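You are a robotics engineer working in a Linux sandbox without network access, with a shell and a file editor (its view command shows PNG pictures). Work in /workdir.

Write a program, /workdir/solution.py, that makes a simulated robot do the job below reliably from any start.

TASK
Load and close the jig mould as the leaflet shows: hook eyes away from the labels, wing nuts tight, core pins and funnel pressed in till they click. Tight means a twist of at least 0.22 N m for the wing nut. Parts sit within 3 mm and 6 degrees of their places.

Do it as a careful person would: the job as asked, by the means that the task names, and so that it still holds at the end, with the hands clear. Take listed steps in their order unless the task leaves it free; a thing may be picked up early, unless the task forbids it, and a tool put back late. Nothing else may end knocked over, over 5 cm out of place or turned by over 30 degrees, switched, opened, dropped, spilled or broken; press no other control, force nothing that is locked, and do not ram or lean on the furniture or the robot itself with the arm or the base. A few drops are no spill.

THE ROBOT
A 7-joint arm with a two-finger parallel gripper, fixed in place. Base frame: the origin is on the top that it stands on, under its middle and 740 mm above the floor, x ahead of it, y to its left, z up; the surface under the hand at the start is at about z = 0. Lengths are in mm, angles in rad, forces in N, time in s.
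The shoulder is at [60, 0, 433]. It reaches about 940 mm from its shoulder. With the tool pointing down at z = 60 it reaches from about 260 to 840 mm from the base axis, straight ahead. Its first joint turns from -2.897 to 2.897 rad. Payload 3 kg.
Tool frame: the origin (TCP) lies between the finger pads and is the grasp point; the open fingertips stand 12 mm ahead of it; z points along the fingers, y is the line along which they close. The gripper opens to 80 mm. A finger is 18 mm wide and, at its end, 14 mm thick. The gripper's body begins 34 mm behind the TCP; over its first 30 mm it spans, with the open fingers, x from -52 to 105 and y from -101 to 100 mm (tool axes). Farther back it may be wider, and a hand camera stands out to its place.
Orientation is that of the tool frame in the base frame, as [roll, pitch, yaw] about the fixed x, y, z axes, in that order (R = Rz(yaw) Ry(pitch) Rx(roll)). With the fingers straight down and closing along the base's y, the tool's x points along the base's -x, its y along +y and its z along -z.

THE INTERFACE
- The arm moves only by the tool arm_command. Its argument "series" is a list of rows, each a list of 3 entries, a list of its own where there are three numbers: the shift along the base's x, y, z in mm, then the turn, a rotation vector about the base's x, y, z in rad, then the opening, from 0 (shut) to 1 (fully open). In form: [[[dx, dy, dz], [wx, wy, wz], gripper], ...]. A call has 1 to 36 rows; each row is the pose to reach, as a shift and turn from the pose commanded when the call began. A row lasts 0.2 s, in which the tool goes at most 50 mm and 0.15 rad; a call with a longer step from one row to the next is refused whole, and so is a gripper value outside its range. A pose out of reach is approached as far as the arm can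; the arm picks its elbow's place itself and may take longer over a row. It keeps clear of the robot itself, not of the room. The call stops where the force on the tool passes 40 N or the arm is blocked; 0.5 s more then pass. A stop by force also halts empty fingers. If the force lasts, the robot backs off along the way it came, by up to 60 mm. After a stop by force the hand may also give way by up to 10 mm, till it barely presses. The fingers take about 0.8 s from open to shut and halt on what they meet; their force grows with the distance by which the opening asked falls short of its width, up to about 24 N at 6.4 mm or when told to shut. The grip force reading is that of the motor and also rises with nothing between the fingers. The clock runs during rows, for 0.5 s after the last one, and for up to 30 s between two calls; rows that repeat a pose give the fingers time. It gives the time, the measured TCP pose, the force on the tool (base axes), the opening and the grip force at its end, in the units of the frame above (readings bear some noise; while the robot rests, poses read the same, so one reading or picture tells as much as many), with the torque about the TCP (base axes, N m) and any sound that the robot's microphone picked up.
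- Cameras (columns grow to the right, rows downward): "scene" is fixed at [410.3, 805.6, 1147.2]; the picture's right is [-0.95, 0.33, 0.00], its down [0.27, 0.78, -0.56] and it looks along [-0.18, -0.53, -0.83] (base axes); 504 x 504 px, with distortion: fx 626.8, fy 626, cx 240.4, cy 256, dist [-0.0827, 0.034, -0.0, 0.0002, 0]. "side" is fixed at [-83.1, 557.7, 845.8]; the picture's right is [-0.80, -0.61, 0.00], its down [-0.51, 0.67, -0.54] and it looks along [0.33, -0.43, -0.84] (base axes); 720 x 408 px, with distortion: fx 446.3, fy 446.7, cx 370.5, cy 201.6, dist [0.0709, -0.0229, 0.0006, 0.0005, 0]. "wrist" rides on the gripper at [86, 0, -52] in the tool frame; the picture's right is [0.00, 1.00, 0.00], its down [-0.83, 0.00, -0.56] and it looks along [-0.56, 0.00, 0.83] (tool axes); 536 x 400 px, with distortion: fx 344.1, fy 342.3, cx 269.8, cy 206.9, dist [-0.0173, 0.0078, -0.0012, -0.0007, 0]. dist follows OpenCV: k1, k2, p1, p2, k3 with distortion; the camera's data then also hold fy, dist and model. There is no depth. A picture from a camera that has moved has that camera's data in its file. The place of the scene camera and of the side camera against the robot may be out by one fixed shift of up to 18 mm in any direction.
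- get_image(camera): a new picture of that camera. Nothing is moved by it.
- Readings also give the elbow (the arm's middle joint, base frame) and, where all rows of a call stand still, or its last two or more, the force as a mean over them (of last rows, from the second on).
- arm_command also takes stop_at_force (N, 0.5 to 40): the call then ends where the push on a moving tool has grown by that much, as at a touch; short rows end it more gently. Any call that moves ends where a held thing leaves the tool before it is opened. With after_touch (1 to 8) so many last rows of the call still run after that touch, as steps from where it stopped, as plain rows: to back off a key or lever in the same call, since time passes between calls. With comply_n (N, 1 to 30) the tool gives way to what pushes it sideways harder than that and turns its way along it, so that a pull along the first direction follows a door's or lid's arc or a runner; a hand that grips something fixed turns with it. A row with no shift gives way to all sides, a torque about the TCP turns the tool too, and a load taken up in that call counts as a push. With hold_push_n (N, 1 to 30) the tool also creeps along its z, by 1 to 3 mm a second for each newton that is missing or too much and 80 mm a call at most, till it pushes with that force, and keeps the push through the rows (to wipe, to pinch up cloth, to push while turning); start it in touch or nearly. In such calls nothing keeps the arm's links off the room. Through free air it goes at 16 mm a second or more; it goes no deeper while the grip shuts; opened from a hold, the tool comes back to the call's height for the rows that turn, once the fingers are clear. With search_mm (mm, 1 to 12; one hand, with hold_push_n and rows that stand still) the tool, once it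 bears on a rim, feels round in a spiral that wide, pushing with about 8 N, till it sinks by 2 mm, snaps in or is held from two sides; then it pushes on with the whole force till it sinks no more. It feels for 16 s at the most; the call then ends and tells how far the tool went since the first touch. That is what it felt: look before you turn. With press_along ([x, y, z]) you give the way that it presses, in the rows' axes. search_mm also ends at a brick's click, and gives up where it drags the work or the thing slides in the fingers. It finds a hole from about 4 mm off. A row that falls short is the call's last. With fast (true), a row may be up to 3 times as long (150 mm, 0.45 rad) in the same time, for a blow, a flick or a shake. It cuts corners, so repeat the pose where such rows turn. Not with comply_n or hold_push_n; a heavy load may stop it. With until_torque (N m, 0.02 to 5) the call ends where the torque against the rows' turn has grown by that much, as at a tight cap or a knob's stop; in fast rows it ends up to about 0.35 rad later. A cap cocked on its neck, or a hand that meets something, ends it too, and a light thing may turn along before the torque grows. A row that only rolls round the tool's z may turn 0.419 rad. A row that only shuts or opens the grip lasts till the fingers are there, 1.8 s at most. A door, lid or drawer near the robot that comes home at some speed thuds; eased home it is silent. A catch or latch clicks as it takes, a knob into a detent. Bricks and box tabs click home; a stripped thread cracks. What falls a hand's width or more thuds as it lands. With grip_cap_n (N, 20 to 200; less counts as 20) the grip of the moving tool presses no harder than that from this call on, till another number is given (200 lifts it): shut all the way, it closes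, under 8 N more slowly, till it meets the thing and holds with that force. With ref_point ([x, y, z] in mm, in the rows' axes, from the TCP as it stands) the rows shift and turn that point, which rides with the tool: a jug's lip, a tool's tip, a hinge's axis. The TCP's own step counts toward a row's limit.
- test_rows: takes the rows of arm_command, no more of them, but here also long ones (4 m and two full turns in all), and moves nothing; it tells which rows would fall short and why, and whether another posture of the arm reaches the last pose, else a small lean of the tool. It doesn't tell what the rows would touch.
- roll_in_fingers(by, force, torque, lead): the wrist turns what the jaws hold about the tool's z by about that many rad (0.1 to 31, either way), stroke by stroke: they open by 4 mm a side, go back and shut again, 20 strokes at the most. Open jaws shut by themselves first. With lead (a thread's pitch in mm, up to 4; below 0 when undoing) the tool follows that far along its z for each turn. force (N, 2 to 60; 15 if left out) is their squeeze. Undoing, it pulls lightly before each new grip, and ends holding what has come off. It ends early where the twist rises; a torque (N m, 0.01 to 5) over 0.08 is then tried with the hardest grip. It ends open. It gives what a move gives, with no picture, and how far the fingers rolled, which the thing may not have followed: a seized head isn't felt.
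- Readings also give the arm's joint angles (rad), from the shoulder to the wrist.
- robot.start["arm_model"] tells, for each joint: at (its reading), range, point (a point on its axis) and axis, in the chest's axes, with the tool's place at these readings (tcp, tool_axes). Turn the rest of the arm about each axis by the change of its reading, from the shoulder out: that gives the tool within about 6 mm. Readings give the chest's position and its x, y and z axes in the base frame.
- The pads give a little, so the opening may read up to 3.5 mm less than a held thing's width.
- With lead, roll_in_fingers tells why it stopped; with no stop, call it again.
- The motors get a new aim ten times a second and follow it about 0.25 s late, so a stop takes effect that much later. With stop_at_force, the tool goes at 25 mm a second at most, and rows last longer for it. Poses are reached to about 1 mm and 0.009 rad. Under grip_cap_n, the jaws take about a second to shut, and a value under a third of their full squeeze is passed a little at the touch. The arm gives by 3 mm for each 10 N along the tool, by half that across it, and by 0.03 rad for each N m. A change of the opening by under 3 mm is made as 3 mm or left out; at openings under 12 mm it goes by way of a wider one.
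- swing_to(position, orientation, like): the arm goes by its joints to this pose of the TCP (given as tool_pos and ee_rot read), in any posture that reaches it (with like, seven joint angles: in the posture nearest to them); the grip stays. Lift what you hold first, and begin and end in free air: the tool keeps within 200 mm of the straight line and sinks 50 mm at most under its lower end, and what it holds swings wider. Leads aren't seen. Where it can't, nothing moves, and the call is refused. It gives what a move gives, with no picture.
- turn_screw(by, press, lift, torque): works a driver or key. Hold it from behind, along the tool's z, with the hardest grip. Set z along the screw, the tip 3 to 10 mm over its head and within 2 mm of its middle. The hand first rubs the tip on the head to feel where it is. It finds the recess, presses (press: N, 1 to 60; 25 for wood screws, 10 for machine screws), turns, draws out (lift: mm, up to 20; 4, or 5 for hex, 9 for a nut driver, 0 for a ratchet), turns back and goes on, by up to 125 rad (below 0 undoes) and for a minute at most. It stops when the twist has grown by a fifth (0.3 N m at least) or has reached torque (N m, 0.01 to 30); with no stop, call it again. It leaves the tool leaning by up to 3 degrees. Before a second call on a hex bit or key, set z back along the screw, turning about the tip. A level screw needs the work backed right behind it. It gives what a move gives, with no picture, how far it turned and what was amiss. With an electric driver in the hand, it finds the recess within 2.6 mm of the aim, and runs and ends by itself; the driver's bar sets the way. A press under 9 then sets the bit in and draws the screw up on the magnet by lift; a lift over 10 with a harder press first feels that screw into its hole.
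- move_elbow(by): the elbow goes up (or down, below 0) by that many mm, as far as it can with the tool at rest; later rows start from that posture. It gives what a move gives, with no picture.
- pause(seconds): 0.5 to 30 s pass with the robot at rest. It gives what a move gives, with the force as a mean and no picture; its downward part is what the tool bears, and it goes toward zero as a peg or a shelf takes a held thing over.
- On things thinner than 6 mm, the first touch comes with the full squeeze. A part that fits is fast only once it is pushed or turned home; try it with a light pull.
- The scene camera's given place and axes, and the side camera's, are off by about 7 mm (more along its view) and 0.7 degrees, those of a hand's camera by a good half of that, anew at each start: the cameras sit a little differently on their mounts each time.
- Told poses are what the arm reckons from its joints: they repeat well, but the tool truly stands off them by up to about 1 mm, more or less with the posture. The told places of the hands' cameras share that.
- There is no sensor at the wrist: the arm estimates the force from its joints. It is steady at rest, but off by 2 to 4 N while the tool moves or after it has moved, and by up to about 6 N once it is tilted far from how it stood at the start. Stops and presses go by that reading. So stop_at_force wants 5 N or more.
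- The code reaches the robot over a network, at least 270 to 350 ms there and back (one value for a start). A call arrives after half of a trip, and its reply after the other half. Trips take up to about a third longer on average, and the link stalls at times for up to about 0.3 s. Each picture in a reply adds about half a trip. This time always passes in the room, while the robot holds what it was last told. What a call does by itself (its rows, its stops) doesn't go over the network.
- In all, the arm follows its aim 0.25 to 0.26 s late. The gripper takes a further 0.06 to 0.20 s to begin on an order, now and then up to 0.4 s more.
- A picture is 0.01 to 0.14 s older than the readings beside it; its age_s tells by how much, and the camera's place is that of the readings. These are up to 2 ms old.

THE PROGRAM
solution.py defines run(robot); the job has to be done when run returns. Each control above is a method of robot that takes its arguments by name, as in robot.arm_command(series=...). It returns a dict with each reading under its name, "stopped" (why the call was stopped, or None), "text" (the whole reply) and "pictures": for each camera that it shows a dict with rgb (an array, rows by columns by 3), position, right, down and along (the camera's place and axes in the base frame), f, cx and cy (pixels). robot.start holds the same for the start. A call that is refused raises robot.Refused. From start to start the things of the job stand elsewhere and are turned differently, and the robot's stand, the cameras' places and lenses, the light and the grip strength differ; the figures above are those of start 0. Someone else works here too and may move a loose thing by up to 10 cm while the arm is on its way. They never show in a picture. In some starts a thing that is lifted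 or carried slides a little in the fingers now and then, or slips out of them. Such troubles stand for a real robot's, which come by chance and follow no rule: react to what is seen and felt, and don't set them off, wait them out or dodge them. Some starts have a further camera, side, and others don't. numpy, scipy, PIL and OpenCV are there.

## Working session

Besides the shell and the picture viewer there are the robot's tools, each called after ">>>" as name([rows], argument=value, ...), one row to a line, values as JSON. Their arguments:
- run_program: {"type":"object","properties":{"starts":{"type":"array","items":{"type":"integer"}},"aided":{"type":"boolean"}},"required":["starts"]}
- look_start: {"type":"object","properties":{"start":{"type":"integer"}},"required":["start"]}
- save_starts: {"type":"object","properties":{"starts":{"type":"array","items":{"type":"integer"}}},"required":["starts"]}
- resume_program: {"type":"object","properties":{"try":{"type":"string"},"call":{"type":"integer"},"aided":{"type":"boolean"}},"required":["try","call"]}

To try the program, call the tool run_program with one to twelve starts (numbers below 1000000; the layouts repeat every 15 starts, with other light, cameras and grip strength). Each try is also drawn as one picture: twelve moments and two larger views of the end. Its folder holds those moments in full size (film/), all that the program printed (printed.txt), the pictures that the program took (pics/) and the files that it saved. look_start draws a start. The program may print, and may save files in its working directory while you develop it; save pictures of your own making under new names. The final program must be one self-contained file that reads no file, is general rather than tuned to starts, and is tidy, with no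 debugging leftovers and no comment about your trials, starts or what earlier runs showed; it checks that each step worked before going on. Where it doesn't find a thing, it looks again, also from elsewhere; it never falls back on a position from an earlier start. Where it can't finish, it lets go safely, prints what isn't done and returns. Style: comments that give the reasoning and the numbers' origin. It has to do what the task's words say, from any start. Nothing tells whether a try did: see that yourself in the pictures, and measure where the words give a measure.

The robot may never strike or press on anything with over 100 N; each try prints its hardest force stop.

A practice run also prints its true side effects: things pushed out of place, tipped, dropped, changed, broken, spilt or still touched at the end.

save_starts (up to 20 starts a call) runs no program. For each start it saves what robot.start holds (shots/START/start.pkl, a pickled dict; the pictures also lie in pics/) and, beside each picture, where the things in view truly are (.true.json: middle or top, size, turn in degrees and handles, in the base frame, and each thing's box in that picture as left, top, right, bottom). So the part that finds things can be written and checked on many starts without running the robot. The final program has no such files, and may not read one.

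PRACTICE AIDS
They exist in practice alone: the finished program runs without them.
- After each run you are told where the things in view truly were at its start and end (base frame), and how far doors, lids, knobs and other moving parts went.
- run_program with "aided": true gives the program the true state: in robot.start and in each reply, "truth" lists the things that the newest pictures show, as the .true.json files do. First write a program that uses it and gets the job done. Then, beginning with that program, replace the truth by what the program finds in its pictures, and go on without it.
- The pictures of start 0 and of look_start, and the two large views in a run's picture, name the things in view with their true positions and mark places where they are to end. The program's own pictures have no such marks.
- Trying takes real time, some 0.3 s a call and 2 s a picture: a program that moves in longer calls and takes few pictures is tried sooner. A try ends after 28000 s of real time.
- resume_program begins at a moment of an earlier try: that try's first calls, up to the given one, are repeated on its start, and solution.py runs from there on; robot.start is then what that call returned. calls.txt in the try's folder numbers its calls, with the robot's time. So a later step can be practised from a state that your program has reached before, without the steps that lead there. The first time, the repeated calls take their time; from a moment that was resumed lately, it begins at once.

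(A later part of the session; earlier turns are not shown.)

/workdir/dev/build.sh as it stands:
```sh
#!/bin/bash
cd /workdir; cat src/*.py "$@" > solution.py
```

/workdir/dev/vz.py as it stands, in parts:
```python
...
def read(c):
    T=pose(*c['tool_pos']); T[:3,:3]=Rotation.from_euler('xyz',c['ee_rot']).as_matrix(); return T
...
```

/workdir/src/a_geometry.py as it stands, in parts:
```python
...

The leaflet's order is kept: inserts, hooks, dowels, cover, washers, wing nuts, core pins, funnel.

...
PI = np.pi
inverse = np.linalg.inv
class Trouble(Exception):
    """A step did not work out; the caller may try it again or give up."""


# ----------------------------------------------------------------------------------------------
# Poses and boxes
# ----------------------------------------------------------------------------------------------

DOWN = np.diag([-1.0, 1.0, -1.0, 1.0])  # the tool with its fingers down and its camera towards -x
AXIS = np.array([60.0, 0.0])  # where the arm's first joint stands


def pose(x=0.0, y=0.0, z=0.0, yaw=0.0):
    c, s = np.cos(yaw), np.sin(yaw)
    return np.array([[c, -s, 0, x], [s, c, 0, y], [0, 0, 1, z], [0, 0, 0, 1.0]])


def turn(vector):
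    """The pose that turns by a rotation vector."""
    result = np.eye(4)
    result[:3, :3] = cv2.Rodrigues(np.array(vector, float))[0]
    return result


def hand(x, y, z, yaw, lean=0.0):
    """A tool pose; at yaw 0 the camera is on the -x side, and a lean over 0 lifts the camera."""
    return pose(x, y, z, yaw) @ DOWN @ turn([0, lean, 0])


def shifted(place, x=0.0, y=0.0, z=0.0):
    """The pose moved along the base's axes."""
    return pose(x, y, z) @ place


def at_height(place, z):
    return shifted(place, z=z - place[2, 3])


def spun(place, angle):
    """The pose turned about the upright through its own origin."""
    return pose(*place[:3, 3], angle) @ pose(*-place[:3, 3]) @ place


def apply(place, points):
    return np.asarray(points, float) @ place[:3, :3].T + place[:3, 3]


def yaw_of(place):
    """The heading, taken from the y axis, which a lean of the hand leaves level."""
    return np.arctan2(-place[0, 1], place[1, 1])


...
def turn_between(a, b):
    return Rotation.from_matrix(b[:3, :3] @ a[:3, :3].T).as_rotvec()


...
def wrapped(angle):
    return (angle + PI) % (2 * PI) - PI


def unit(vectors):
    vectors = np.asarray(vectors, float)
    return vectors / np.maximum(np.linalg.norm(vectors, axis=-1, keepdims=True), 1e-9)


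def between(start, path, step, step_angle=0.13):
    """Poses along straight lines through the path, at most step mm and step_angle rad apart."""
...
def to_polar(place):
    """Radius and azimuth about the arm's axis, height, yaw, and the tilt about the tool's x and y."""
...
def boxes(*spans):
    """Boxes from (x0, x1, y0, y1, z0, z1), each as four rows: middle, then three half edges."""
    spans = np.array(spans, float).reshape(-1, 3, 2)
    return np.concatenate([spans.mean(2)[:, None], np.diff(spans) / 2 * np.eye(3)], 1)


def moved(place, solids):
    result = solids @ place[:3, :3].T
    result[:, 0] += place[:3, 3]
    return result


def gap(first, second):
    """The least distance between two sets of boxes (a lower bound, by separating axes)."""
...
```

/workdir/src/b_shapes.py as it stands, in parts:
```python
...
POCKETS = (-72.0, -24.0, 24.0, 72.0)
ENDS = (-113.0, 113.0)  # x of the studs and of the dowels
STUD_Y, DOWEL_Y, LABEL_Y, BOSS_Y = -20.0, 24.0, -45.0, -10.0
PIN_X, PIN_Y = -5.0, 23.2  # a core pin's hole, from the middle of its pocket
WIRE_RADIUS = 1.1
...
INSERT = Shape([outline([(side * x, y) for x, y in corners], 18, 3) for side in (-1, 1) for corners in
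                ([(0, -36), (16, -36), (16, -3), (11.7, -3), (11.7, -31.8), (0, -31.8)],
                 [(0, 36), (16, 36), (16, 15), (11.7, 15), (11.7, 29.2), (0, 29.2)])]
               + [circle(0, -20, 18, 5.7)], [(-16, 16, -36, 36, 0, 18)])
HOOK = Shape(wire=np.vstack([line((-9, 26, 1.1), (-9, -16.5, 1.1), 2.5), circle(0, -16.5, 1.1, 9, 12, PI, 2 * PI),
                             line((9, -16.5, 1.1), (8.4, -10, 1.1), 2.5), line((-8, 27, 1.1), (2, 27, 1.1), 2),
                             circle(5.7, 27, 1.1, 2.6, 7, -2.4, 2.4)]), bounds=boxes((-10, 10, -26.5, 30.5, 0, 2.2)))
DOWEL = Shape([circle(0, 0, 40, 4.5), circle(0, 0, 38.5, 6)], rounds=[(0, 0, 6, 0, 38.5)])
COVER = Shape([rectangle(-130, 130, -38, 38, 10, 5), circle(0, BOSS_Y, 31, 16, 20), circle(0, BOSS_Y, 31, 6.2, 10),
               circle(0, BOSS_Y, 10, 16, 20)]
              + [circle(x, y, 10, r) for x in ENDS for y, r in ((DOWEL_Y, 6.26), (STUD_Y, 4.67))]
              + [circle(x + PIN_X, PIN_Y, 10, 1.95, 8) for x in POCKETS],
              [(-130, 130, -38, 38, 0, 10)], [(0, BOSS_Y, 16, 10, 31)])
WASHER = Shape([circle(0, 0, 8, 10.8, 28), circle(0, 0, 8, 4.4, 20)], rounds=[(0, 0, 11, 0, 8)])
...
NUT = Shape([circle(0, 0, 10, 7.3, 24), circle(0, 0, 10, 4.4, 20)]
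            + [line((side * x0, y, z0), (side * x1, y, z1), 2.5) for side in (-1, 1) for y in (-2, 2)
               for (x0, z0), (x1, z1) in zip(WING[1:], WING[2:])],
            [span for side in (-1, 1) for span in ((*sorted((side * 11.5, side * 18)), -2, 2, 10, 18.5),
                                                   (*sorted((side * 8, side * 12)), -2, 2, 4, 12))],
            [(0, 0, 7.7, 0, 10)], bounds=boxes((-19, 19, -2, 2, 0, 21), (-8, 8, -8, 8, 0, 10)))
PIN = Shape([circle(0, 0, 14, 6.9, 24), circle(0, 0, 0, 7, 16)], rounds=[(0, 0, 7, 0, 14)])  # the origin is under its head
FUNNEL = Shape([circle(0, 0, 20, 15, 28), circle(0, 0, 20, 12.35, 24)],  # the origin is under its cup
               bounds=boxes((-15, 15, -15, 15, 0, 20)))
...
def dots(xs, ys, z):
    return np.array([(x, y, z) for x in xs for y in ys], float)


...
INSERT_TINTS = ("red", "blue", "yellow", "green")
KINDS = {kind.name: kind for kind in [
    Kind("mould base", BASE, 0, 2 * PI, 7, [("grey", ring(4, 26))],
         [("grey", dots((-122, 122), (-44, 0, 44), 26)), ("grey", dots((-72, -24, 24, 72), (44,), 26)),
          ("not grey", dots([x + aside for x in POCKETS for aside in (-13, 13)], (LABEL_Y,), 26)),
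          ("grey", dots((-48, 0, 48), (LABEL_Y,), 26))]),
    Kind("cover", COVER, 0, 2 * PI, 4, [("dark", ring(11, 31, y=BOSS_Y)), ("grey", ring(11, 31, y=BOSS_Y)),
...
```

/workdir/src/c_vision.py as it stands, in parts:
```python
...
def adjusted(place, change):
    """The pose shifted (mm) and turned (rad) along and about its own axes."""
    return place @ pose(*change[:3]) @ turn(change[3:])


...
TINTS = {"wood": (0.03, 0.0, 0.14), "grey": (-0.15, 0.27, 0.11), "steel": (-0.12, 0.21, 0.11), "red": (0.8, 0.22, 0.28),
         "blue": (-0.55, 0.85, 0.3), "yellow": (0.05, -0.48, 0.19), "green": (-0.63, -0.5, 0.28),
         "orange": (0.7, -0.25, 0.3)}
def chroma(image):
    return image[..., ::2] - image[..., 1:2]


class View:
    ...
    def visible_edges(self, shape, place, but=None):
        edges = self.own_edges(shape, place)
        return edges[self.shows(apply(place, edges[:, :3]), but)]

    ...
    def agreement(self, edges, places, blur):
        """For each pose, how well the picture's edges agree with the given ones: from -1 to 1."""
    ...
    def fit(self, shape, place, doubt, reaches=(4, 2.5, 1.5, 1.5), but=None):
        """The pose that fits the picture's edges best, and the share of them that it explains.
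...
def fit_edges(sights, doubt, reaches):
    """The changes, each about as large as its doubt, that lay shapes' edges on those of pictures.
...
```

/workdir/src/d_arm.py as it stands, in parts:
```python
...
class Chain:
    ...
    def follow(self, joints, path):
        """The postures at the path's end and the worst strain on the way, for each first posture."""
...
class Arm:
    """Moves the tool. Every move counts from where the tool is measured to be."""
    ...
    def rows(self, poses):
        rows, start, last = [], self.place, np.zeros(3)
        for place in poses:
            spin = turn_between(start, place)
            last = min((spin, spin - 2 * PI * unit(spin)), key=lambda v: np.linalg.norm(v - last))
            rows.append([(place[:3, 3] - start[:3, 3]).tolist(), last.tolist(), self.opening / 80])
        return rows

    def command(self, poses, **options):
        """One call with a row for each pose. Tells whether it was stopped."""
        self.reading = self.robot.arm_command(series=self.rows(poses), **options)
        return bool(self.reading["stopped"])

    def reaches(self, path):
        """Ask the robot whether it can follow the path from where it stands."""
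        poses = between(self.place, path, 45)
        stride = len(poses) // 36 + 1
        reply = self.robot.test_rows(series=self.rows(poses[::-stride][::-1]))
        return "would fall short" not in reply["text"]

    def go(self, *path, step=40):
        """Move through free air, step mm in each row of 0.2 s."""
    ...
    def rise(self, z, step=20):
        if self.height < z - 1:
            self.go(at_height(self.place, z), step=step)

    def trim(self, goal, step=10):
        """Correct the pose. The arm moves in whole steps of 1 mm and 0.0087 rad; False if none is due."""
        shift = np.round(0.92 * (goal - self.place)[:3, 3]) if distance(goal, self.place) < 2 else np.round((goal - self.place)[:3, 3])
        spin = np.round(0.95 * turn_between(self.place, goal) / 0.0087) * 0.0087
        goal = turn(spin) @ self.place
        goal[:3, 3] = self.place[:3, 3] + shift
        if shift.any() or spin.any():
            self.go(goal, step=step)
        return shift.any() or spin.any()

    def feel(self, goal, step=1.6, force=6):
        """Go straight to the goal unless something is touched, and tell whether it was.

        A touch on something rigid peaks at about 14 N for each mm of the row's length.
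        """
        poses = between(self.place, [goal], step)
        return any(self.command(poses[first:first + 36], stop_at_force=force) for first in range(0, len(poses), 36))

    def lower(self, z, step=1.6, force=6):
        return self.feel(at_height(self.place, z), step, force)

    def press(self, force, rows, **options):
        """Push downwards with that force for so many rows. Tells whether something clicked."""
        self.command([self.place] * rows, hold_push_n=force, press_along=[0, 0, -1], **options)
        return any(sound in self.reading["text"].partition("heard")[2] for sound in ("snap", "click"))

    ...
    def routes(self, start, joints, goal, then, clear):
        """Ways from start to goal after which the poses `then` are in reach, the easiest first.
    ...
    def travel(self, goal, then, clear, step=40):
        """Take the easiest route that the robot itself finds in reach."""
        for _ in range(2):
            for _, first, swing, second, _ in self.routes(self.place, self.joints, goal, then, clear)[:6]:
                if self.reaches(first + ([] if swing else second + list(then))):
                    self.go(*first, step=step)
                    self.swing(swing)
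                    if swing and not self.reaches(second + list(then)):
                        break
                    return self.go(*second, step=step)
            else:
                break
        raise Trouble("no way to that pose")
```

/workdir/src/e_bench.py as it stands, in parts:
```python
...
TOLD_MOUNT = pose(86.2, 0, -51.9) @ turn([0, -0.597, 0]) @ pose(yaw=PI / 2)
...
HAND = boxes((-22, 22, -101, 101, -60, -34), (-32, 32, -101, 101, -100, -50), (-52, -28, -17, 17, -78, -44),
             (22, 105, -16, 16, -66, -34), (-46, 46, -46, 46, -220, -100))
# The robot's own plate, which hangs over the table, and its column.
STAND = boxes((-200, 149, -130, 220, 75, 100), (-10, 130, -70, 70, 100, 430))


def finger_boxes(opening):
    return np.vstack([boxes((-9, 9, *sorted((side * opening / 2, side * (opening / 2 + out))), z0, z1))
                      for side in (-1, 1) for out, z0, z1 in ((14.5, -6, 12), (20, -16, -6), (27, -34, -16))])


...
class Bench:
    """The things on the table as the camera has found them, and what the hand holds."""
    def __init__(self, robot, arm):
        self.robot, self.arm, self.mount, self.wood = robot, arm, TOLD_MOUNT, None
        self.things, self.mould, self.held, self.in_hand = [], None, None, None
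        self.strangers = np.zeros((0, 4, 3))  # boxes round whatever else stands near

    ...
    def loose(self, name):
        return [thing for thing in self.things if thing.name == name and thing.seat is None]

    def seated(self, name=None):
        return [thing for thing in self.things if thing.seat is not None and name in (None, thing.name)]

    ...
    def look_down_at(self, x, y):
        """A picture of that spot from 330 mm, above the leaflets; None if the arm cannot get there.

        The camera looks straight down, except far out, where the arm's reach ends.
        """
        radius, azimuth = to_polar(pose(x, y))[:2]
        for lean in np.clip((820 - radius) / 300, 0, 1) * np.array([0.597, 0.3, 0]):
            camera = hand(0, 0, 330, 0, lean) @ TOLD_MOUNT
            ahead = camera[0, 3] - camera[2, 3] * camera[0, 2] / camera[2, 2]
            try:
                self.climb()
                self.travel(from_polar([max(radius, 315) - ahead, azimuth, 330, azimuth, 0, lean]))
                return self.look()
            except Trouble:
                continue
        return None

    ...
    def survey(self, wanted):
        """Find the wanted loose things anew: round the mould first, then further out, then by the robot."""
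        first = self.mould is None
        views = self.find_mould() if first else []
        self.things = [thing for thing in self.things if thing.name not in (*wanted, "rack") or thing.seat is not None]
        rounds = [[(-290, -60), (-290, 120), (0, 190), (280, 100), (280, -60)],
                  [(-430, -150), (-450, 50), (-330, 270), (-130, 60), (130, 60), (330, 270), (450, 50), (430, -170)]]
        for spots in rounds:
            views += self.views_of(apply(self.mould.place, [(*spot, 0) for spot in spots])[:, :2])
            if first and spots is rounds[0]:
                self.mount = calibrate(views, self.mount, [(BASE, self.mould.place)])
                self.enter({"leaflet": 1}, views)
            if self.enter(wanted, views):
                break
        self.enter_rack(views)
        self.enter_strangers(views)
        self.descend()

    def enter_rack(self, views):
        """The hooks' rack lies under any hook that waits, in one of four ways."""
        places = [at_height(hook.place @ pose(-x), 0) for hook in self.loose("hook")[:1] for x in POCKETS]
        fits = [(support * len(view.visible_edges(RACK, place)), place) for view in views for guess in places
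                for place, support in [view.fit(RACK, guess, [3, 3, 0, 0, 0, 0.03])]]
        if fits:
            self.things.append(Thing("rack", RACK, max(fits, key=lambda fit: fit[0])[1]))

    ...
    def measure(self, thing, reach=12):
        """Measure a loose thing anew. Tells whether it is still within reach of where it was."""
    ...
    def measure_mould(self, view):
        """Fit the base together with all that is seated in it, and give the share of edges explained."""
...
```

```bash
cd /workdir; python3 - <<'E'
s=open('src/d_arm.py').read()
s=s.replace('''            rows.append([(place[:3, 3] - start[:3, 3]).tolist(), last.tolist(), self.opening / 80])''','''            shift = place[:3, 3] - start[:3, 3]
            shift = np.round(shift) if place is poses[-1] else shift  # the arm moves in whole millimetres
            rows.append([shift.tolist(), last.tolist(), self.opening / 80])''')
i=s.index('    def trim('); j=s.index('    def feel(')
s=s[:i]+'''    def trim(self, goal):
        """Correct the pose, unless it is within half of the arm's steps of 1 mm and 0.0087 rad."""
        spin = np.round(0.95 * turn_between(self.place, goal) / 0.0087) * 0.0087
        if not spin.any() and np.abs(goal - self.place)[:3, 3].max() < 0.56:
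            return False
        trimmed = turn(spin) @ self.place
        trimmed[:3, 3] = goal[:3, 3]
        self.go(trimmed, step=10)
        return True

'''+s[j:]
open('src/d_arm.py','w').write(s)
s=open('src/e_bench.py').read()
s=s.replace('''def finger_boxes(''','''CARRY = 115  # at this height every load passes over the studs and nuts, and the arm still reaches its own foot


def finger_boxes(''').replace("100, 430))\n\n\nCARRY","100, 430))\nCARRY")
s=s.rstrip()+'''

    def measure_held(self, view):
        """Find the load's pose in the hand, and give the share of its edges that is explained.

        It is taken to be where it was, unless a slide or a turn between the pads fits clearly better.
        """
        thing = self.held

        def fitted(start, doubt):
            sight = view, thing.shape, lambda change: adjusted(view.tool, change) @ start, thing.place
            change, support = fit_edges([sight], doubt, (4, 2.5, 1.5, 1.5))
            return support[0], adjusted(np.eye(4), change) @ start

        support, in_hand = fitted(self.in_hand, [0.6, 0.3, 0.4, 0.008, 0.012, 0.008])
        slides = np.array([pose(x, 0, z) @ turn([0, pitch, 0]) @ self.in_hand for x in np.arange(-16, 16.1)
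                           for z in np.arange(-5, 14.1) for pitch in np.arange(-0.42, 0.43, 0.07)])
        edges = view.visible_edges(thing.shape, thing.place, thing.place)
        scores = view.agreement(edges[::len(edges) // 90 + 1], view.tool @ slides, 1.5)
        for slide in slides[np.argsort(-scores)[:40:8]]:
            other_support, other = fitted(slide, [1.5, 0.3, 1.5, 0.01, 0.05, 0.01])
            if other_support > support + 0.07:
                support, in_hand = other_support - 0.07, other
        self.in_hand, thing.place = in_hand, view.tool @ in_hand
        return support


'''
open('src/e_bench.py','w').write(s)
E
cat > src/f_hands.py <<'E'
# ----------------------------------------------------------------------------------------------
# Picking up and bringing to the mould
# ----------------------------------------------------------------------------------------------

class Grip:
    """The hand's pose on a part, the opening to come with, and the width that a good hold reads."""

    def __init__(self, place, opening, width, cost=0.0):
        self.place, self.opening, self.width, self.cost = place, opening, width, cost

    def way(self, thing):
        """The hand's poses on its way to the thing: at the carrying height, 40 mm off, and there."""
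        there = thing.place @ self.place
        near = there @ pose(z=-40)
        return at_height(near, CARRY), near, there


def all_round(z, opening, width):
    return [Grip(hand(0, 0, z, yaw), opening, width) for yaw in np.arange(0, 2 * PI, PI / 8)]


ACROSS = (-PI / 2, PI / 2)  # the fingers close along the part's x
# The fingertips reach 12 mm past the TCP; these heights leave them 2 mm or more above what lies beneath.
GRIPS = {
    INSERT: [Grip(hand(0, y, 23.5, yaw, lean), 48, 31.5, cost + 1.5 * abs(lean)) for yaw in ACROSS
             for y, cost in ((-14, 0), (-26, 0.15), (25, 0.15), (32, 0.4)) for lean in (0, -0.2, 0.2, -0.4)]
    + [Grip(hand(0, 0, 23.5, yaw, lean), 80, 71.5, 0.8 + 1.5 * abs(lean)) for yaw in (0, PI) for lean in (0, -0.2, -0.4)],
    HOOK: [Grip(hand(-9, 6.5, 10.2, yaw), 16, 1.2) for yaw in ACROSS],  # by its shank, over the rack's channel
    DOWEL: all_round(37, 30, 11.2),
    COVER: [Grip(hand(0, BOSS_Y, 25, yaw), 56, 31.7) for yaw in ACROSS],
    WASHER: all_round(14.5, 40, 20.6),
    NUT: [Grip(hand(0, 0, 14.5, yaw), 34, 15.2) for yaw in (0, PI)]
    + [Grip(hand(0, 0, 14.5, yaw), 54, 37.2, 0.6) for yaw in ACROSS],
    PIN: all_round(14, 28, 12.8),
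    FUNNEL: all_round(17, 46, 29.6),
}
ANY_TURN = (DOWEL, WASHER, NUT, PIN, FUNNEL)  # these may go to their seats turned in any way


class Lost(Trouble):
    """A part is not where it was thought to be."""


def awkwardness(place):
    """The wrist is at ease with the camera towards the robot, but near the column with it outwards."""
    radius, azimuth, _, yaw = to_polar(place)[:4]
    return 0.12 * abs(wrapped(yaw - azimuth - PI * (radius < 300)))


class Hands:
    """Chooses grips, picks parts up and brings them over their seats."""

    def __init__(self, arm, bench):
        self.arm, self.bench, self.known_reach = arm, bench, {}

    def in_reach(self, place):
        """Whether the arm's model finds a way down to the pose."""
        key = tuple(np.round(to_polar(place) / (15, 0.06, 15, 0.1, 0.1, 0.1)))
        if key not in self.known_reach:
            self.known_reach[key] = bool(self.arm.routes(self.arm.place, self.arm.joints, at_height(place, CARRY),
                                                         [place], lambda path: True))
        return self.known_reach[key]

    def crowding(self, thing, grip):
        """A cost for how closely the hand would pass other things on its way to the grip."""
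        solids = np.vstack([HAND, finger_boxes(grip.opening)])
        solids = np.vstack([moved(place, solids) for place in between(grip.way(thing)[0], grip.way(thing)[1:], 20)])
        room = gap(solids, self.bench.obstacles(thing))
        if room < 2.5 or gap(moved(thing.place @ grip.place, HAND), boxes((-2e3, 2e3, -2e3, 2e3, -50, 0))) < 5:
            return np.inf
        return 0.03 * max(0, 12 - room) + 0.06 * max(0, 20 - gap(solids, self.bench.strangers))

    def seat_options(self, shape, seat, grip):
        """The seat, turned in the ways that are open to the part in this grip, the easiest first."""
        seats = [seat]
        if shape in ANY_TURN:
            seats = [spun(seat, yaw + aside - yaw_of(seat @ grip)) for yaw in ACROSS for aside in (0, -0.5, 0.5)]
        options = []
        for option in seats:
            there = self.bench.mould.place @ option @ grip
            solids = np.vstack([moved(shifted(there, z=up), HAND) for up in (0, 25, 50)])
            if gap(solids, self.bench.obstacles()) > 3:
                options.append((awkwardness(there) + 0.3 * abs(np.cos(yaw_of(option @ grip))), option, there))
        return sorted(options, key=lambda option: option[0])

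    def plans(self, things, seat=None):
        """The (thing, grip) that can be picked up and, if a seat is given, put there: the best first."""
        plans = []
        for thing in things:
            for grip in GRIPS[thing.shape]:
                cost = grip.cost + awkwardness(thing.place @ grip.place) + self.crowding(thing, grip)
                if cost < np.inf:
                    options = [(0, None, None)] if seat is None else self.seat_options(thing.shape, seat, grip.place)
                    plans += [(cost + options[0][0], thing, grip, options)] if options else []
        for _, thing, grip, options in sorted(plans, key=lambda plan: plan[0]):
            if any(there is None or self.in_reach(there) for _, _, there in options):
                yield thing, grip

    def come_over(self, plans):
        """Go above the first of the plans that the arm can follow; None if there is none."""
        self.arm.rise(CARRY)
        for thing, grip in itertools.islice(plans, 10):
            high, near, there = grip.way(thing)
            try:
                self.bench.travel(high, [near, there])
                return thing, grip
            except NoWay:
                continue
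        return None

    def pick(self, thing, grip):
        """From above the thing: look twice, since it may have been moved, and take it."""
        arm, bench = self.arm, self.bench
        arm.grip(grip.opening)
        for _ in range(2):
            if not bench.measure(thing) or self.crowding(thing, grip) == np.inf:
                raise Lost(f"the {thing.name} is not where it was")
            _, near, there = grip.way(thing)
            if arm.height > near[2, 3] + 10:
                arm.go(at_height(near, arm.height), near, step=25)
        arm.trim(near)
        if arm.feel(shifted(arm.place, *(there - near)[:2, 3], there[2, 3] - arm.height), step=4, force=7):
            arm.go(near, step=15)
            raise Lost(f"the fingers touched something on their way to the {thing.name}")
        width = arm.grip(0)
        if abs(width - grip.width) > 2:
            arm.grip(grip.opening)
            arm.go(near, step=15)
            raise Lost(f"the fingers did not close on the {thing.name}")
        # The pads centre and square the part across themselves; along them it stays as it lay.
        x, _, z = (inverse(arm.place) @ there)[:3, 3]
        bench.held, bench.in_hand, self.grip, self.held_width = thing, pose(x, 0, z) @ inverse(grip.place), grip, width

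    def lift(self):
        self.arm.rise(self.arm.height + 15, step=5)  # pins and dowels are drawn out of holes
        self.arm.rise(CARRY)

    def check_hold(self, view):
        thing = self.bench.held
        if self.arm.width < self.grip.width - 3 or self.bench.measure_held(view) < 0.3:
            raise Lost(f"the {thing.name} is no longer in the fingers as it was")

    def bring(self, seat, hover):
        """Hold the load `hover` mm over its seat, as measured in pictures that show both."""
        arm, bench = self.arm, self.bench
        for _, seat, there in self.seat_options(bench.held.shape, seat, inverse(bench.in_hand)):
            try:
                bench.travel(at_height(there, CARRY), [there])
                break
            except NoWay:
                continue
        else:
            raise NoWay(f"no way to the seat of the {bench.held.name}")
        self.align(seat, hover)
        return seat

    def align(self, seat, hover):
        arm, bench = self.arm, self.bench
        for look in range(4):
            view = bench.look()
            self.check_hold(view)
            if bench.measure_mould(view) < 0.4 and bench.held.shape is not COVER:
                raise Lost("the mould is not where it was")
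            goal = shifted(bench.mould.place @ seat, z=hover) @ inverse(bench.in_hand)
            if gap(moved(shifted(goal, z=-hover), HAND), bench.obstacles()) < 1:
                raise Trouble(f"the {bench.held.name} has turned in the fingers")
            if arm.height > goal[2, 3] + 8:
                arm.go(at_height(goal, arm.height), shifted(goal, z=3), step=20)
                arm.trim(goal)
            elif not arm.trim(goal) and look:
                return

    def above(self, seat):
        """How far the load still is above its seat."""
        return (self.arm.place @ self.bench.in_hand - self.bench.mould.place @ seat)[2, 3]

    def let_go(self, seat, more):
        """Open by so much more than the part's width and leave it in the mould."""
        thing, self.bench.held = self.bench.held, None
        thing.seat, thing.place = seat, self.bench.mould.place @ seat
        self.arm.grip(self.grip.width + more)
        self.arm.rise(self.arm.height + 25, step=12)


E
cat > src/g_job.py <<'E'
# ----------------------------------------------------------------------------------------------
# The job
# ----------------------------------------------------------------------------------------------

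# Heights of the parts' origins once they are seated.
INSERT_Z, HOOK_Z, DOWEL_Z, COVER_Z, TOP_Z, NUT_Z, FUNNEL_Z = 18, 33.6, 14, 36.2, 46.2, 54.2, 66
PITCH = 1.25  # of the M8 studs


class Job:
    def __init__(self, robot):
        self.arm = Arm(robot)
        self.bench = Bench(robot, self.arm)
        self.hands = Hands(self.arm, self.bench)
        self.wanted = {"cover": 1, **{tint + " insert": 1 for tint in INSERT_TINTS},
                       "funnel": 1, "core pin": 4, "wing nut": 2, "washer": 2, "hook": 4, "dowel": 2}

    def read_labels(self):
        """The inserts' tints in the order of the pockets: each goes to the label of its hue."""
        bench = self.bench
        grey = np.array(TINTS["grey"][:2])
        hues = np.zeros((len(POCKETS), 2))
        for view in bench.views:
            for k, x in enumerate(POCKETS):
                colour = view.colour(apply(bench.mould.place, dots(x + np.arange(-15, 16, 3), LABEL_Y + np.array([-3.5, 3.5]), 26)))
                hues[k] += 0 if colour is None else chroma(colour) - bench.wood - grey
        return max(itertools.permutations(INSERT_TINTS),
                   key=lambda order: np.sum(unit(hues) * unit([TINTS[tint][:2] - grey for tint in order])))

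    def install(self, name, seat, put_in):
        """Fetch a part and have it put in; start again where it was moved, lost or did not go home."""
        bench, hands = self.bench, self.hands
        for _ in range(6):
            try:
                if not bench.loose(name):
                    raise Lost(f"no {name} is in sight")
                plan = hands.come_over(hands.plans(bench.loose(name), seat))
                if plan is None:
                    raise NoWay(f"no {name} can be reached")
                hands.pick(*plan)
                hands.lift()
                put_in(plan[0], seat)
                self.wanted[name] -= 1
                return plan[0]
            except Lost as trouble:
                print(f"{trouble}; looking round again")
                if bench.held:
                    raise
                self.arm.rise(CARRY)
                self.arm.grip(80)
                bench.survey(self.wanted)
        raise Trouble(f"the {name} could not be put in")

    def sink(self, seat, entry, force=6):
        """Lower the load till it bears. If that is on the rim, `entry` over its seat, feel for the way in."""
        arm, hands = self.arm, self.hands
        arm.lower(arm.height - hands.above(seat) - 3, force=force)
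        clicked = False
        if hands.above(seat) > entry - 1.5:
            clicked = arm.press(14, 5, search_mm=3)
        return clicked

    def push_home(self, thing, spot, opening, force):
        """Press on a spot of a seated part with the fingertips. Gives how far it still stands proud."""
        arm = self.arm
        top = apply(thing.place, spot)
        arm.grip(opening)
        over = hand(*top[:2], top[2] + 12 + 16, yaw_of(arm.place))
        arm.rise(over[2, 3])
        arm.go(at_height(over, arm.height), over, step=15)
        arm.lower(top[2] + 12 - 3)
        clicked = arm.press(force, 8)
        proud = arm.height - 12 - top[2]
        arm.rise(arm.height + 25, step=12)
        return proud, clicked

    def inspect(self, thing):
        """Look at a part in the mould. Gives its pose in its seat's frame, or None if it is not there."""
        arm, bench = self.arm, self.bench
        arm.rise(thing.place[2, 3] + thing.shape.top + 45)
        arm.grip(70)
        view = bench.look(without=thing)
        bench.measure_mould(view)
        turns = np.arange(-0.2, 0.21, 0.05) if KINDS[thing.name].period else [0]
        places = np.array([thing.place @ pose(x, y, 0, yaw) for x in range(-5, 6) for y in range(-5, 6) for yaw in turns])
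        place = places[np.argmax(view.agreement(view.visible_edges(thing.shape, thing.place), places, 1.5))]
        place, support = view.fit(thing.shape, place, [2, 2, 0.5, 0.01, 0.01, 0.05 * (len(turns) > 1)])
        return inverse(thing.place) @ place if support > 0.4 else None

    def confirm(self, thing):
        """The task allows 3 mm and 6 degrees; some of that is kept for the camera's error."""
        off = self.inspect(thing)
        if off is None or np.linalg.norm(off[:3, 3]) > 2.5 or abs(yaw_of(off)) > 0.09:
            raise Trouble(f"the {thing.name} does not lie in its place")
        return off

    def put_insert(self, thing, seat):
        self.hands.bring(seat, 13)
        self.sink(seat, 8)
        if self.hands.above(seat) > 6.5:
            raise Trouble("the insert does not go into its pocket")
        self.arm.press(12, 4)
        self.hands.let_go(seat, 4.5)  # no wider: the next insert is only 16 mm away
        proud, _ = self.push_home(thing, (0, -8, 18), 12, 28)
        if proud > 1.5:
            raise Trouble("the insert does not go down")
        off = self.confirm(thing)
        thing.seat = seat @ pose(*off[:2, 3])

    def put_hook(self, thing, seat):
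        # The fingertips land on the insert's rim, and the hook drops the last 4 mm into its recess.
        self.hands.bring(seat, 9)
        self.arm.lower(self.arm.height - 9)
        self.hands.let_go(seat, 11)
        self.confirm(thing)

    def put_dowel(self, thing, seat):
        seat = self.hands.bring(seat, 16)
        self.sink(seat, 12)
        self.arm.press(20, 8)
        if self.hands.above(seat) > 9:
            raise Trouble("the dowel does not go into its hole")
        self.hands.let_go(seat, 9)
        proud, _ = self.push_home(thing, (0, 0, 40), 0, 30)
        if abs(proud) > 1.5:
            raise Trouble("the dowel does not go down")

    def put_cover(self, thing, seat):
        self.hands.bring(seat, 31)
        self.arm.lower(self.arm.height - 34, force=7)
        self.arm.press(8, 8, comply_n=2)
        if self.hands.above(seat) > 15:
            raise Trouble("the cover does not go over the dowels")
        self.hands.let_go(seat, 16)
        proud, _ = self.push_home(thing, (0, BOSS_Y, 31), 8, 20)
        if proud > 1.5:
            raise Trouble("the cover does not go down")
        self.confirm(thing)

    def put_washer(self, thing, seat):
        seat = self.hands.bring(seat, 21)
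        self.sink(seat, 17)
        if self.hands.above(seat) > 14:
            raise Trouble("the washer does not go onto its stud")
        self.hands.let_go(seat, 12)
        self.confirm(thing)

    def put_nut(self, thing, seat):
        arm = self.arm
        seat = self.hands.bring(seat, 13)
        self.sink(seat, 11)
        arm.press(10, 4)
        low, _ = self.wrist_range()
        self.twist(max(low, -1.0), 0.1)
        if not arm.lower(arm.height + 7, force=7):  # a nut on its thread cannot be lifted
            raise Trouble("the wing nut does not take the thread")
        thing.place = arm.place @ self.bench.in_hand
        thing.seat, self.bench.held = inverse(self.bench.mould.place) @ thing.place, None
        arm.grip(50)

    def put_snap(self, thing, seat, entry, top, opening):
        seat = self.hands.bring(seat, entry + 4)
        self.arm.lower(self.arm.height - entry - 7)
        clicked = self.arm.press(20, 5, search_mm=4)
        if not clicked and self.hands.above(seat) > entry - 1.5:
            raise Trouble(f"the {thing.name} does not go into its hole")
        self.hands.let_go(seat, 12)
        proud, clicked_now = self.push_home(thing, (0, 0, top), opening, 20 if clicked else 30)
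        if not (clicked or clicked_now) or proud > 2.5:
            raise Trouble(f"the {thing.name} did not click home")

    def put_pin(self, thing, seat):
        self.put_snap(thing, seat, 11, 14, 0)

    def put_funnel(self, thing, seat):
        self.put_snap(thing, seat, 12, 20, 12)

    # --- screwing the wing nuts down

    def wrist_range(self):
        """How far the hand can turn on the spot, clockwise (below 0) and the other way."""
        arm, ends = self.arm, []
        obstacles = self.bench.obstacles()[len(STAND):]  # the robot itself is its controller's care
        for way in (-1, 1):
            angle = 0.0
            while abs(angle) < PI and gap(moved(spun(arm.place, angle + 0.1 * way), HAND), obstacles) > 8 \
                    and arm.chain.follow(arm.joints, [spun(arm.place, (angle + 0.1 * way) * k / 4) for k in (1, 2, 3, 4)])[1][0] < 0.8:
                angle += 0.1 * way
            while abs(angle) > 0.05 and not arm.reaches([spun(arm.place, angle / 2), spun(arm.place, angle + 0.03 * way)]):
                angle -= 0.1 * way
            ends.append(angle)
        return ends

    def twist(self, angle, step, **options):
        count = int(np.ceil(abs(angle) / step)) or 1
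        return self.arm.command([spun(self.arm.place, angle * k / count) for k in range(1, count + 1)], **options)

    def measure_nut(self, nut):
        """With the open hand round it: the nut's height over its washer; its pose is updated."""
        bench = self.bench
        view = bench.look(without=nut)
        bench.measure_mould(view)
        down = bench.mould.place @ pose(ENDS[int(nut.seat[0, 3] > 0)], STUD_Y, NUT_Z)
        places = np.array([down @ pose(0, 0, z, yaw) for z in np.arange(-1, 10, 0.7) for yaw in np.arange(0, PI, 0.08)])
        guesses = places[np.argsort(-view.agreement(NUT.edges, places, 1.5))[:30:6]]
        place, support = max((view.fit(NUT, guess, [0.15, 0.15, 2, 0, 0, 0.1]) for guess in guesses), key=lambda fit: fit[1])
        if support < 0.3:
            raise Trouble("the wing nut is not seen on its stud")
        nut.seat = inverse(bench.mould.place) @ pose(*down[:2, 3], place[2, 3], yaw_of(place))
        nut.place = bench.mould.place @ nut.seat
        return nut.seat[2, 3] - NUT_Z

    def go_to_nut(self, nut):
        """Stand round the nut with open fingers, at a height that holds its hub all the way down."""
        arm, bench = self.arm, self.bench
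        if np.hypot(*(arm.place - nut.place)[:2, 3]) > 5:
            arm.rise(CARRY)
            arm.grip(50)
            for _, _, there in self.hands.seat_options(NUT, pose(*nut.seat[:2, 3], NUT_Z), hand(0, 0, 16, 0)):
                try:
                    bench.travel(at_height(there, CARRY), [there])
                    break
                except NoWay:
                    continue
            else:
                raise NoWay("no way to the wing nut")
            bench.measure_mould(bench.look())
        over = hand(*nut.place[:2, 3], arm.height, yaw_of(arm.place))
        arm.trim(over)
        if arm.lower(bench.mould.place[2, 3] + NUT_Z + 16, step=4, force=7):
            raise Trouble("the fingers touched something by the wing nut")

    def screw(self, nut, leave=None):
        """Screw the nut down till it is `leave` mm over its washer or, without that, till it is tight."""
        arm = self.arm
        self.go_to_nut(nut)
        middle = yaw_of(arm.place)
        low, high = self.wrist_range()
        if high - low < 1:
            raise Trouble("no room to turn the wing nut")
        for _ in range(60):
            gap_left = self.measure_nut(nut)
            due = np.inf if leave is None else (gap_left - leave) * 2 * PI / PITCH
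            if due < 0.6:
                return
            for stroke in range(4):
                # Square to the wings the pads hold the hub or the tips; 0.3 rad off they square it themselves.
                now = wrapped(yaw_of(arm.place) - middle - (low + high) / 2) + (low + high) / 2
                wings = yaw_of(nut.place) - middle
                start = min(high, high + 0.3 - (high + 0.3 - wings) % (PI / 2))
                arm.trim(hand(*nut.place[:2, 3], arm.height, yaw_of(arm.place)))
                self.twist(start - now, 0.4)
                width = arm.grip(0)
                angle = min(start - low, due, 4)
                stopped = self.twist(-angle, 0.15, until_torque=0.45)
                if stopped and self.twist(-0.5, 0.04, until_torque=0.3):
                    arm.grip(50)
                    if self.measure_nut(nut) > 1.2:
                        raise Trouble("the wing nut sticks above its washer")
                    return
                nut.place = pose(*nut.place[:3, 3], yaw_of(arm.place) + PI / 2 * (width > 26))
                arm.grip(50)
                due -= angle
                if due < 0.6:
                    break
        raise Trouble("the wing nut does not get tight")

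    def steps(self):
        """Does the job, and names each step before it begins."""
        bench = self.bench
        yield "finding the parts"
        bench.survey(self.wanted)
        inserts = []
        for x, tint in zip(POCKETS, self.read_labels()):
            yield f"the {tint} insert"
            inserts.append(self.install(tint + " insert", pose(x, 0, INSERT_Z), self.put_insert))
        for insert in inserts:
            yield f"the hook in the {insert.name}"
            self.install("hook", insert.seat @ pose(-0.3, -3, HOOK_Z - INSERT_Z), self.put_hook)
        for x in ENDS:
            yield "a dowel"
            self.install("dowel", pose(x, DOWEL_Y, DOWEL_Z), self.put_dowel)
        yield "the cover"
        self.install("cover", pose(z=COVER_Z), self.put_cover)
        for x in ENDS:
            yield "a washer"
            self.install("washer", pose(x, STUD_Y, TOP_Z), self.put_washer)
        # The studs stand outside the inserts that carry the cover, so one tight nut alone would tip it.
        yield "the first wing nut"
        first = self.install("wing nut", pose(ENDS[0], STUD_Y, NUT_Z), self.put_nut)
        self.screw(first, leave=0.6)
        yield "the second wing nut"
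        second = self.install("wing nut", pose(ENDS[1], STUD_Y, NUT_Z), self.put_nut)
        yield "tightening the wing nuts"
        for nut in (second, first, second):
            self.screw(nut)
        for x in POCKETS:
            yield "a core pin"
            self.install("core pin", pose(x + PIN_X, PIN_Y, TOP_Z), self.put_pin)
        yield "the funnel"
        self.install("funnel", pose(0, BOSS_Y, FUNNEL_Z), self.put_funnel)
        self.arm.rise(CARRY + 10)


def run(robot):
    job, step = Job(robot), "the start"
    try:
        for step in job.steps():
            pass
        print("The mould is loaded and closed.")
    except (Trouble, robot.Refused) as trouble:
        print(f"Not done: {step} and what follows it ({trouble}).")
E
python3 - <<'E'
s=open('/workdir/src/a_geometry.py').read()
s=s.replace('''give up."""
''','''give up."""


class NoWay(Trouble):
    """The arm cannot get to a pose."""


class Lost(Trouble):
    """A thing is not where it was thought to be."""
''')
open('/workdir/src/a_geometry.py','w').write(s)
s=open('/workdir/src/f_hands.py').read()
s=s.replace('''class Lost(Trouble):
    """A part is not where it was thought to be."""


''','')
open('/workdir/src/f_hands.py','w').write(s)
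s=open('/workdir/src/d_arm.py').read()
s=s.replace('raise Trouble("no way to that pose")','raise NoWay("no way to that pose")')
open('/workdir/src/d_arm.py','w').write(s)
s=open('/workdir/src/e_bench.py').read()
s=s.replace("        self.enter_rack(views)\n","        self.views = views\n        self.enter_rack(views)\n").replace("            except Trouble:\n                continue","            except NoWay:\n                continue")
s=s.replace("self.things, self.mould, self.held, self.in_hand = [], None, None, None","self.things, self.views, self.mould, self.held, self.in_hand = [], [], None, None, None")
open('/workdir/src/e_bench.py','w').write(s)
E
cat > dev/dbg.py <<'E'


# ---- development only
import pickle as _pk, time as _tm, functools as _ft, traceback as _tb
np.set_printoptions(precision=2, suppress=True, linewidth=200)
_LOG = open('log.txt', 'w'); _S = dict(n=0, calls=0, truth=[], job=None, t0=_tm.process_time())
def L(*a): print(f"[{_S['calls']}]", *a, file=_LOG, flush=True)
def P6(T): return np.r_[T[:3, 3], np.degrees(Rotation.from_matrix(T[:3, :3]).as_euler('xyz'))].round(1)
_TN = {'mould base': 'mould base', 'cover': 'mould cover', 'hook': 'heavy jig hook', 'dowel': 'dowel pin', 'washer': 'thick washer', 'wing nut': 'wing nut'}
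_H = {'mould base': 31.5, 'cover': 15.8, 'hook': 1.1, 'dowel': 20, 'washer': 4, 'wing nut': 10.5}
def vs(thing):
    c = apply(thing.place, [0, 0, _H.get(thing.name, 9)])
    T = [t for t in _S['truth'] if t['name'] == _TN.get(thing.name, 'cavity insert' if 'insert' in thing.name else '')]
    if not T: return ''
    t = min(T, key=lambda t: np.linalg.norm(c - t['centre']))
    return f"err {(c - t['centre']).round(1)} {np.degrees(wrapped(yaw_of(thing.place) - np.radians(t['yaw']))) if thing.name in KINDS and KINDS[thing.name].period else 0:.1f}"
class _Robot:
    def __init__(s, r): s.r = r; s.start = r.start; s.Refused = r.Refused
    def __getattr__(s, name):
        f = getattr(s.r, name)
        def call(**k):
            _S['calls'] += 1; r = f(**k)
            if r.get('truth'): _S['truth'] = r['truth']
            if name == 'arm_command':
                o = {a: b for a, b in k.items() if a not in ('series', 'press_along')}
                x = [w for w in ('heard', 'left the tool', 'out of reach') if w in r['text']]
                if o or x or r['stopped']:
                    L('   cmd', o, 'z', round(r['tool_pos'][2] + _S['job'].arm.error[2], 1), 'F', r['force'], 'T', r['torque'][2], 'w', r['width'], (r['stopped'] or '')[:60], *[r['text'][r['text'].index(w):][:30].split('\n')[0] for w in x])
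            if name == 'swing_to': L('   swing')
            return r
        return call
def _wrap(cls, name, after=None, before=None):
    f = getattr(cls, name)
    @_ft.wraps(f)
    def g(self, *a, **k):
        if before: before(self, *a, **k)
        r = f(self, *a, **k)
        if after: after(self, r, *a, **k)
        return r
    setattr(cls, name, g)
def _look(b, v, without=None):
    _S['n'] += 1
    c = dict(v.picture, tool=v.tool, width=v.opening, mount=b.mount, wood=b.wood, truth=_S['truth'], call=_S['calls'], in_hand=b.in_hand,
             things=[(t.name, t.place, t.seat, t is b.held, t is without) for t in b.things])
    _pk.dump(c, open(f"v{_S['n']:03d}.pkl", 'wb'))
_wrap(Bench, 'look', _look)
def _survey(b, r, wanted):
    L('survey', len(b.views), 'views; mount', P6(inverse(TOLD_MOUNT) @ b.mount), 'strangers', len(b.strangers), 'cpu', round(_tm.process_time() - _S['t0']))
    L('   ', '; '.join(f"{t.name} {t.place[0,3]:.0f},{t.place[1,3]:.0f},{np.degrees(yaw_of(t.place)):.0f}" for t in b.things if t.seat is None))
_wrap(Bench, 'survey', _survey)
_wrap(Bench, 'measure', lambda b, r, t, *a: L(f" v{_S['n']} measure", t.name, r, vs(t)))
_wrap(Bench, 'measure_mould', lambda b, r, v: L(f" v{_S['n']} mould", round(r, 2), b.mould.place[:3, 3], round(np.degrees(yaw_of(b.mould.place)), 2)))
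_wrap(Bench, 'measure_held', lambda b, r, v: L(f" v{_S['n']} held", round(r, 2), P6(b.in_hand @ _S['job'].hands.grip.place), vs(b.held)))
_wrap(Hands, 'pick', lambda h, r, t, g: L(' picked', t.name, P6(g.place), 'w', h.arm.width, 'q', h.arm.joints))
_wrap(Hands, 'let_go', None, lambda h, s, m: L(' let go at', round(h.above(s), 1)))
_wrap(Job, 'push_home', lambda j, r, *a: L(' pushed', round(r[0], 1), r[1]))
_wrap(Job, 'inspect', lambda j, r, t: L(f" v{_S['n']} inspect", None if r is None else P6(r), vs(t)))
_wrap(Job, 'measure_nut', lambda j, r, t: L(f" v{_S['n']} nut gap", round(r, 2), vs(t)))
_wrap(Job, 'wrist_range', lambda j, r: L(' range', np.array(r)))
_steps = Job.steps
def _logged(job):
    for s in _steps(job):
        L('==', s, 't', job.arm.reading['time_s'], 'cpu', round(_tm.process_time() - _S['t0']))
        if s == STOP: return
        yield s
Job.steps = _logged
_wrap(Job, '__init__', lambda j, r, *a: _S.update(job=j))
_run, _print = run, print
def print(*a, **k):
    _print(*a, **k)
    if 'file' not in k: L('!!', *a)
def run(robot):
    try: _run(_Robot(robot))
    except Exception: print(_tb.format_exc()[-900:])
STOP = None
E
dev/build.sh dev/dbg.py; cd /tmp && python3 -c "
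import sys; sys.path.insert(0,'/workdir'); import solution"
```

```text
(no output)
```

>>> run_program(starts=[15], aided=true)

```text
start 15: the program ran to its end; ended at 232 s after 141 calls; force stops 0; side effects: none; picture: runs/032_start15/film.png
truly, at the start (base frame, mm): mould base middle [245.0, 65.0, 32.0], turned -90.0 degrees; cavity insert middle [176.0, 350.0, 9.0], turned -70.0 degrees; heavy jig hook middle [206.0, -156.0, 19.0], turned -107.0 degrees; cavity insert middle [388.0, 281.0, 9.0], turned -69.0 degrees; heavy jig hook middle [192.0, -202.0, 19.0], turned -107.0 degrees; cavity insert middle [433.0, 347.0, 9.0], turned -102.0 degrees; heavy jig hook middle [178.0, -248.0, 19.0], turned -107.0 degrees; cavity insert middle [162.0, 242.0, 9.0], turned -67.0 degrees; heavy jig hook middle [165.0, -294.0, 19.0], turned -107.0 degrees; dowel pin middle [358.0, -174.0, 27.0], turned -85.0 degrees; dowel pin middle [361.0, -222.0, 27.0], turned -85.0 degrees; mould cover middle [421.0, 62.0, 16.0], turned -87.0 degrees; thick washer middle [190.0, 421.0, 4.0], turned -96.0 degrees; thick washer middle [256.0, 437.0, 4.0], turned -118.0 degrees; wing nut middle [314.0, 334.0, 11.0], turned -49.0 degrees; wing nut middle [335.0, 413.0, 11.0], turned -106.0 degrees
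truly, at the end (base frame, mm): mould base middle [245.0, 67.0, 32.0], turned -90.0 degrees; cavity insert middle [246.0, 139.0, 27.0], turned -91.0 degrees; heavy jig hook middle [206.0, -156.0, 19.0], turned -107.0 degrees; cavity insert middle [246.0, 91.0, 27.0], turned -91.0 degrees; heavy jig hook middle [192.0, -202.0, 19.0], turned -107.0 degrees; cavity insert middle [245.0, 43.0, 28.0], turned -91.0 degrees; heavy jig hook middle [178.0, -248.0, 19.0], turned -107.0 degrees; cavity insert middle [162.0, 242.0, 9.0], turned -67.0 degrees; heavy jig hook middle [165.0, -294.0, 19.0], turned -107.0 degrees; dowel pin middle [358.0, -174.0, 27.0], turned -85.0 degrees; dowel pin middle [361.0, -222.0, 27.0], turned -85.0 degrees; mould cover middle [421.0, 62.0, 16.0], turned -87.0 degrees; thick washer middle [190.0, 421.0, 4.0], turned -96.0 degrees; thick washer middle [256.0, 437.0, 4.0], turned -118.0 degrees; wing nut middle [314.0, 334.0, 11.0], turned -49.0 degrees; wing nut middle [335.0, 413.0, 11.0], turned -106.0 degrees
Not done: the green insert and what follows it (no green insert can be reached).
```

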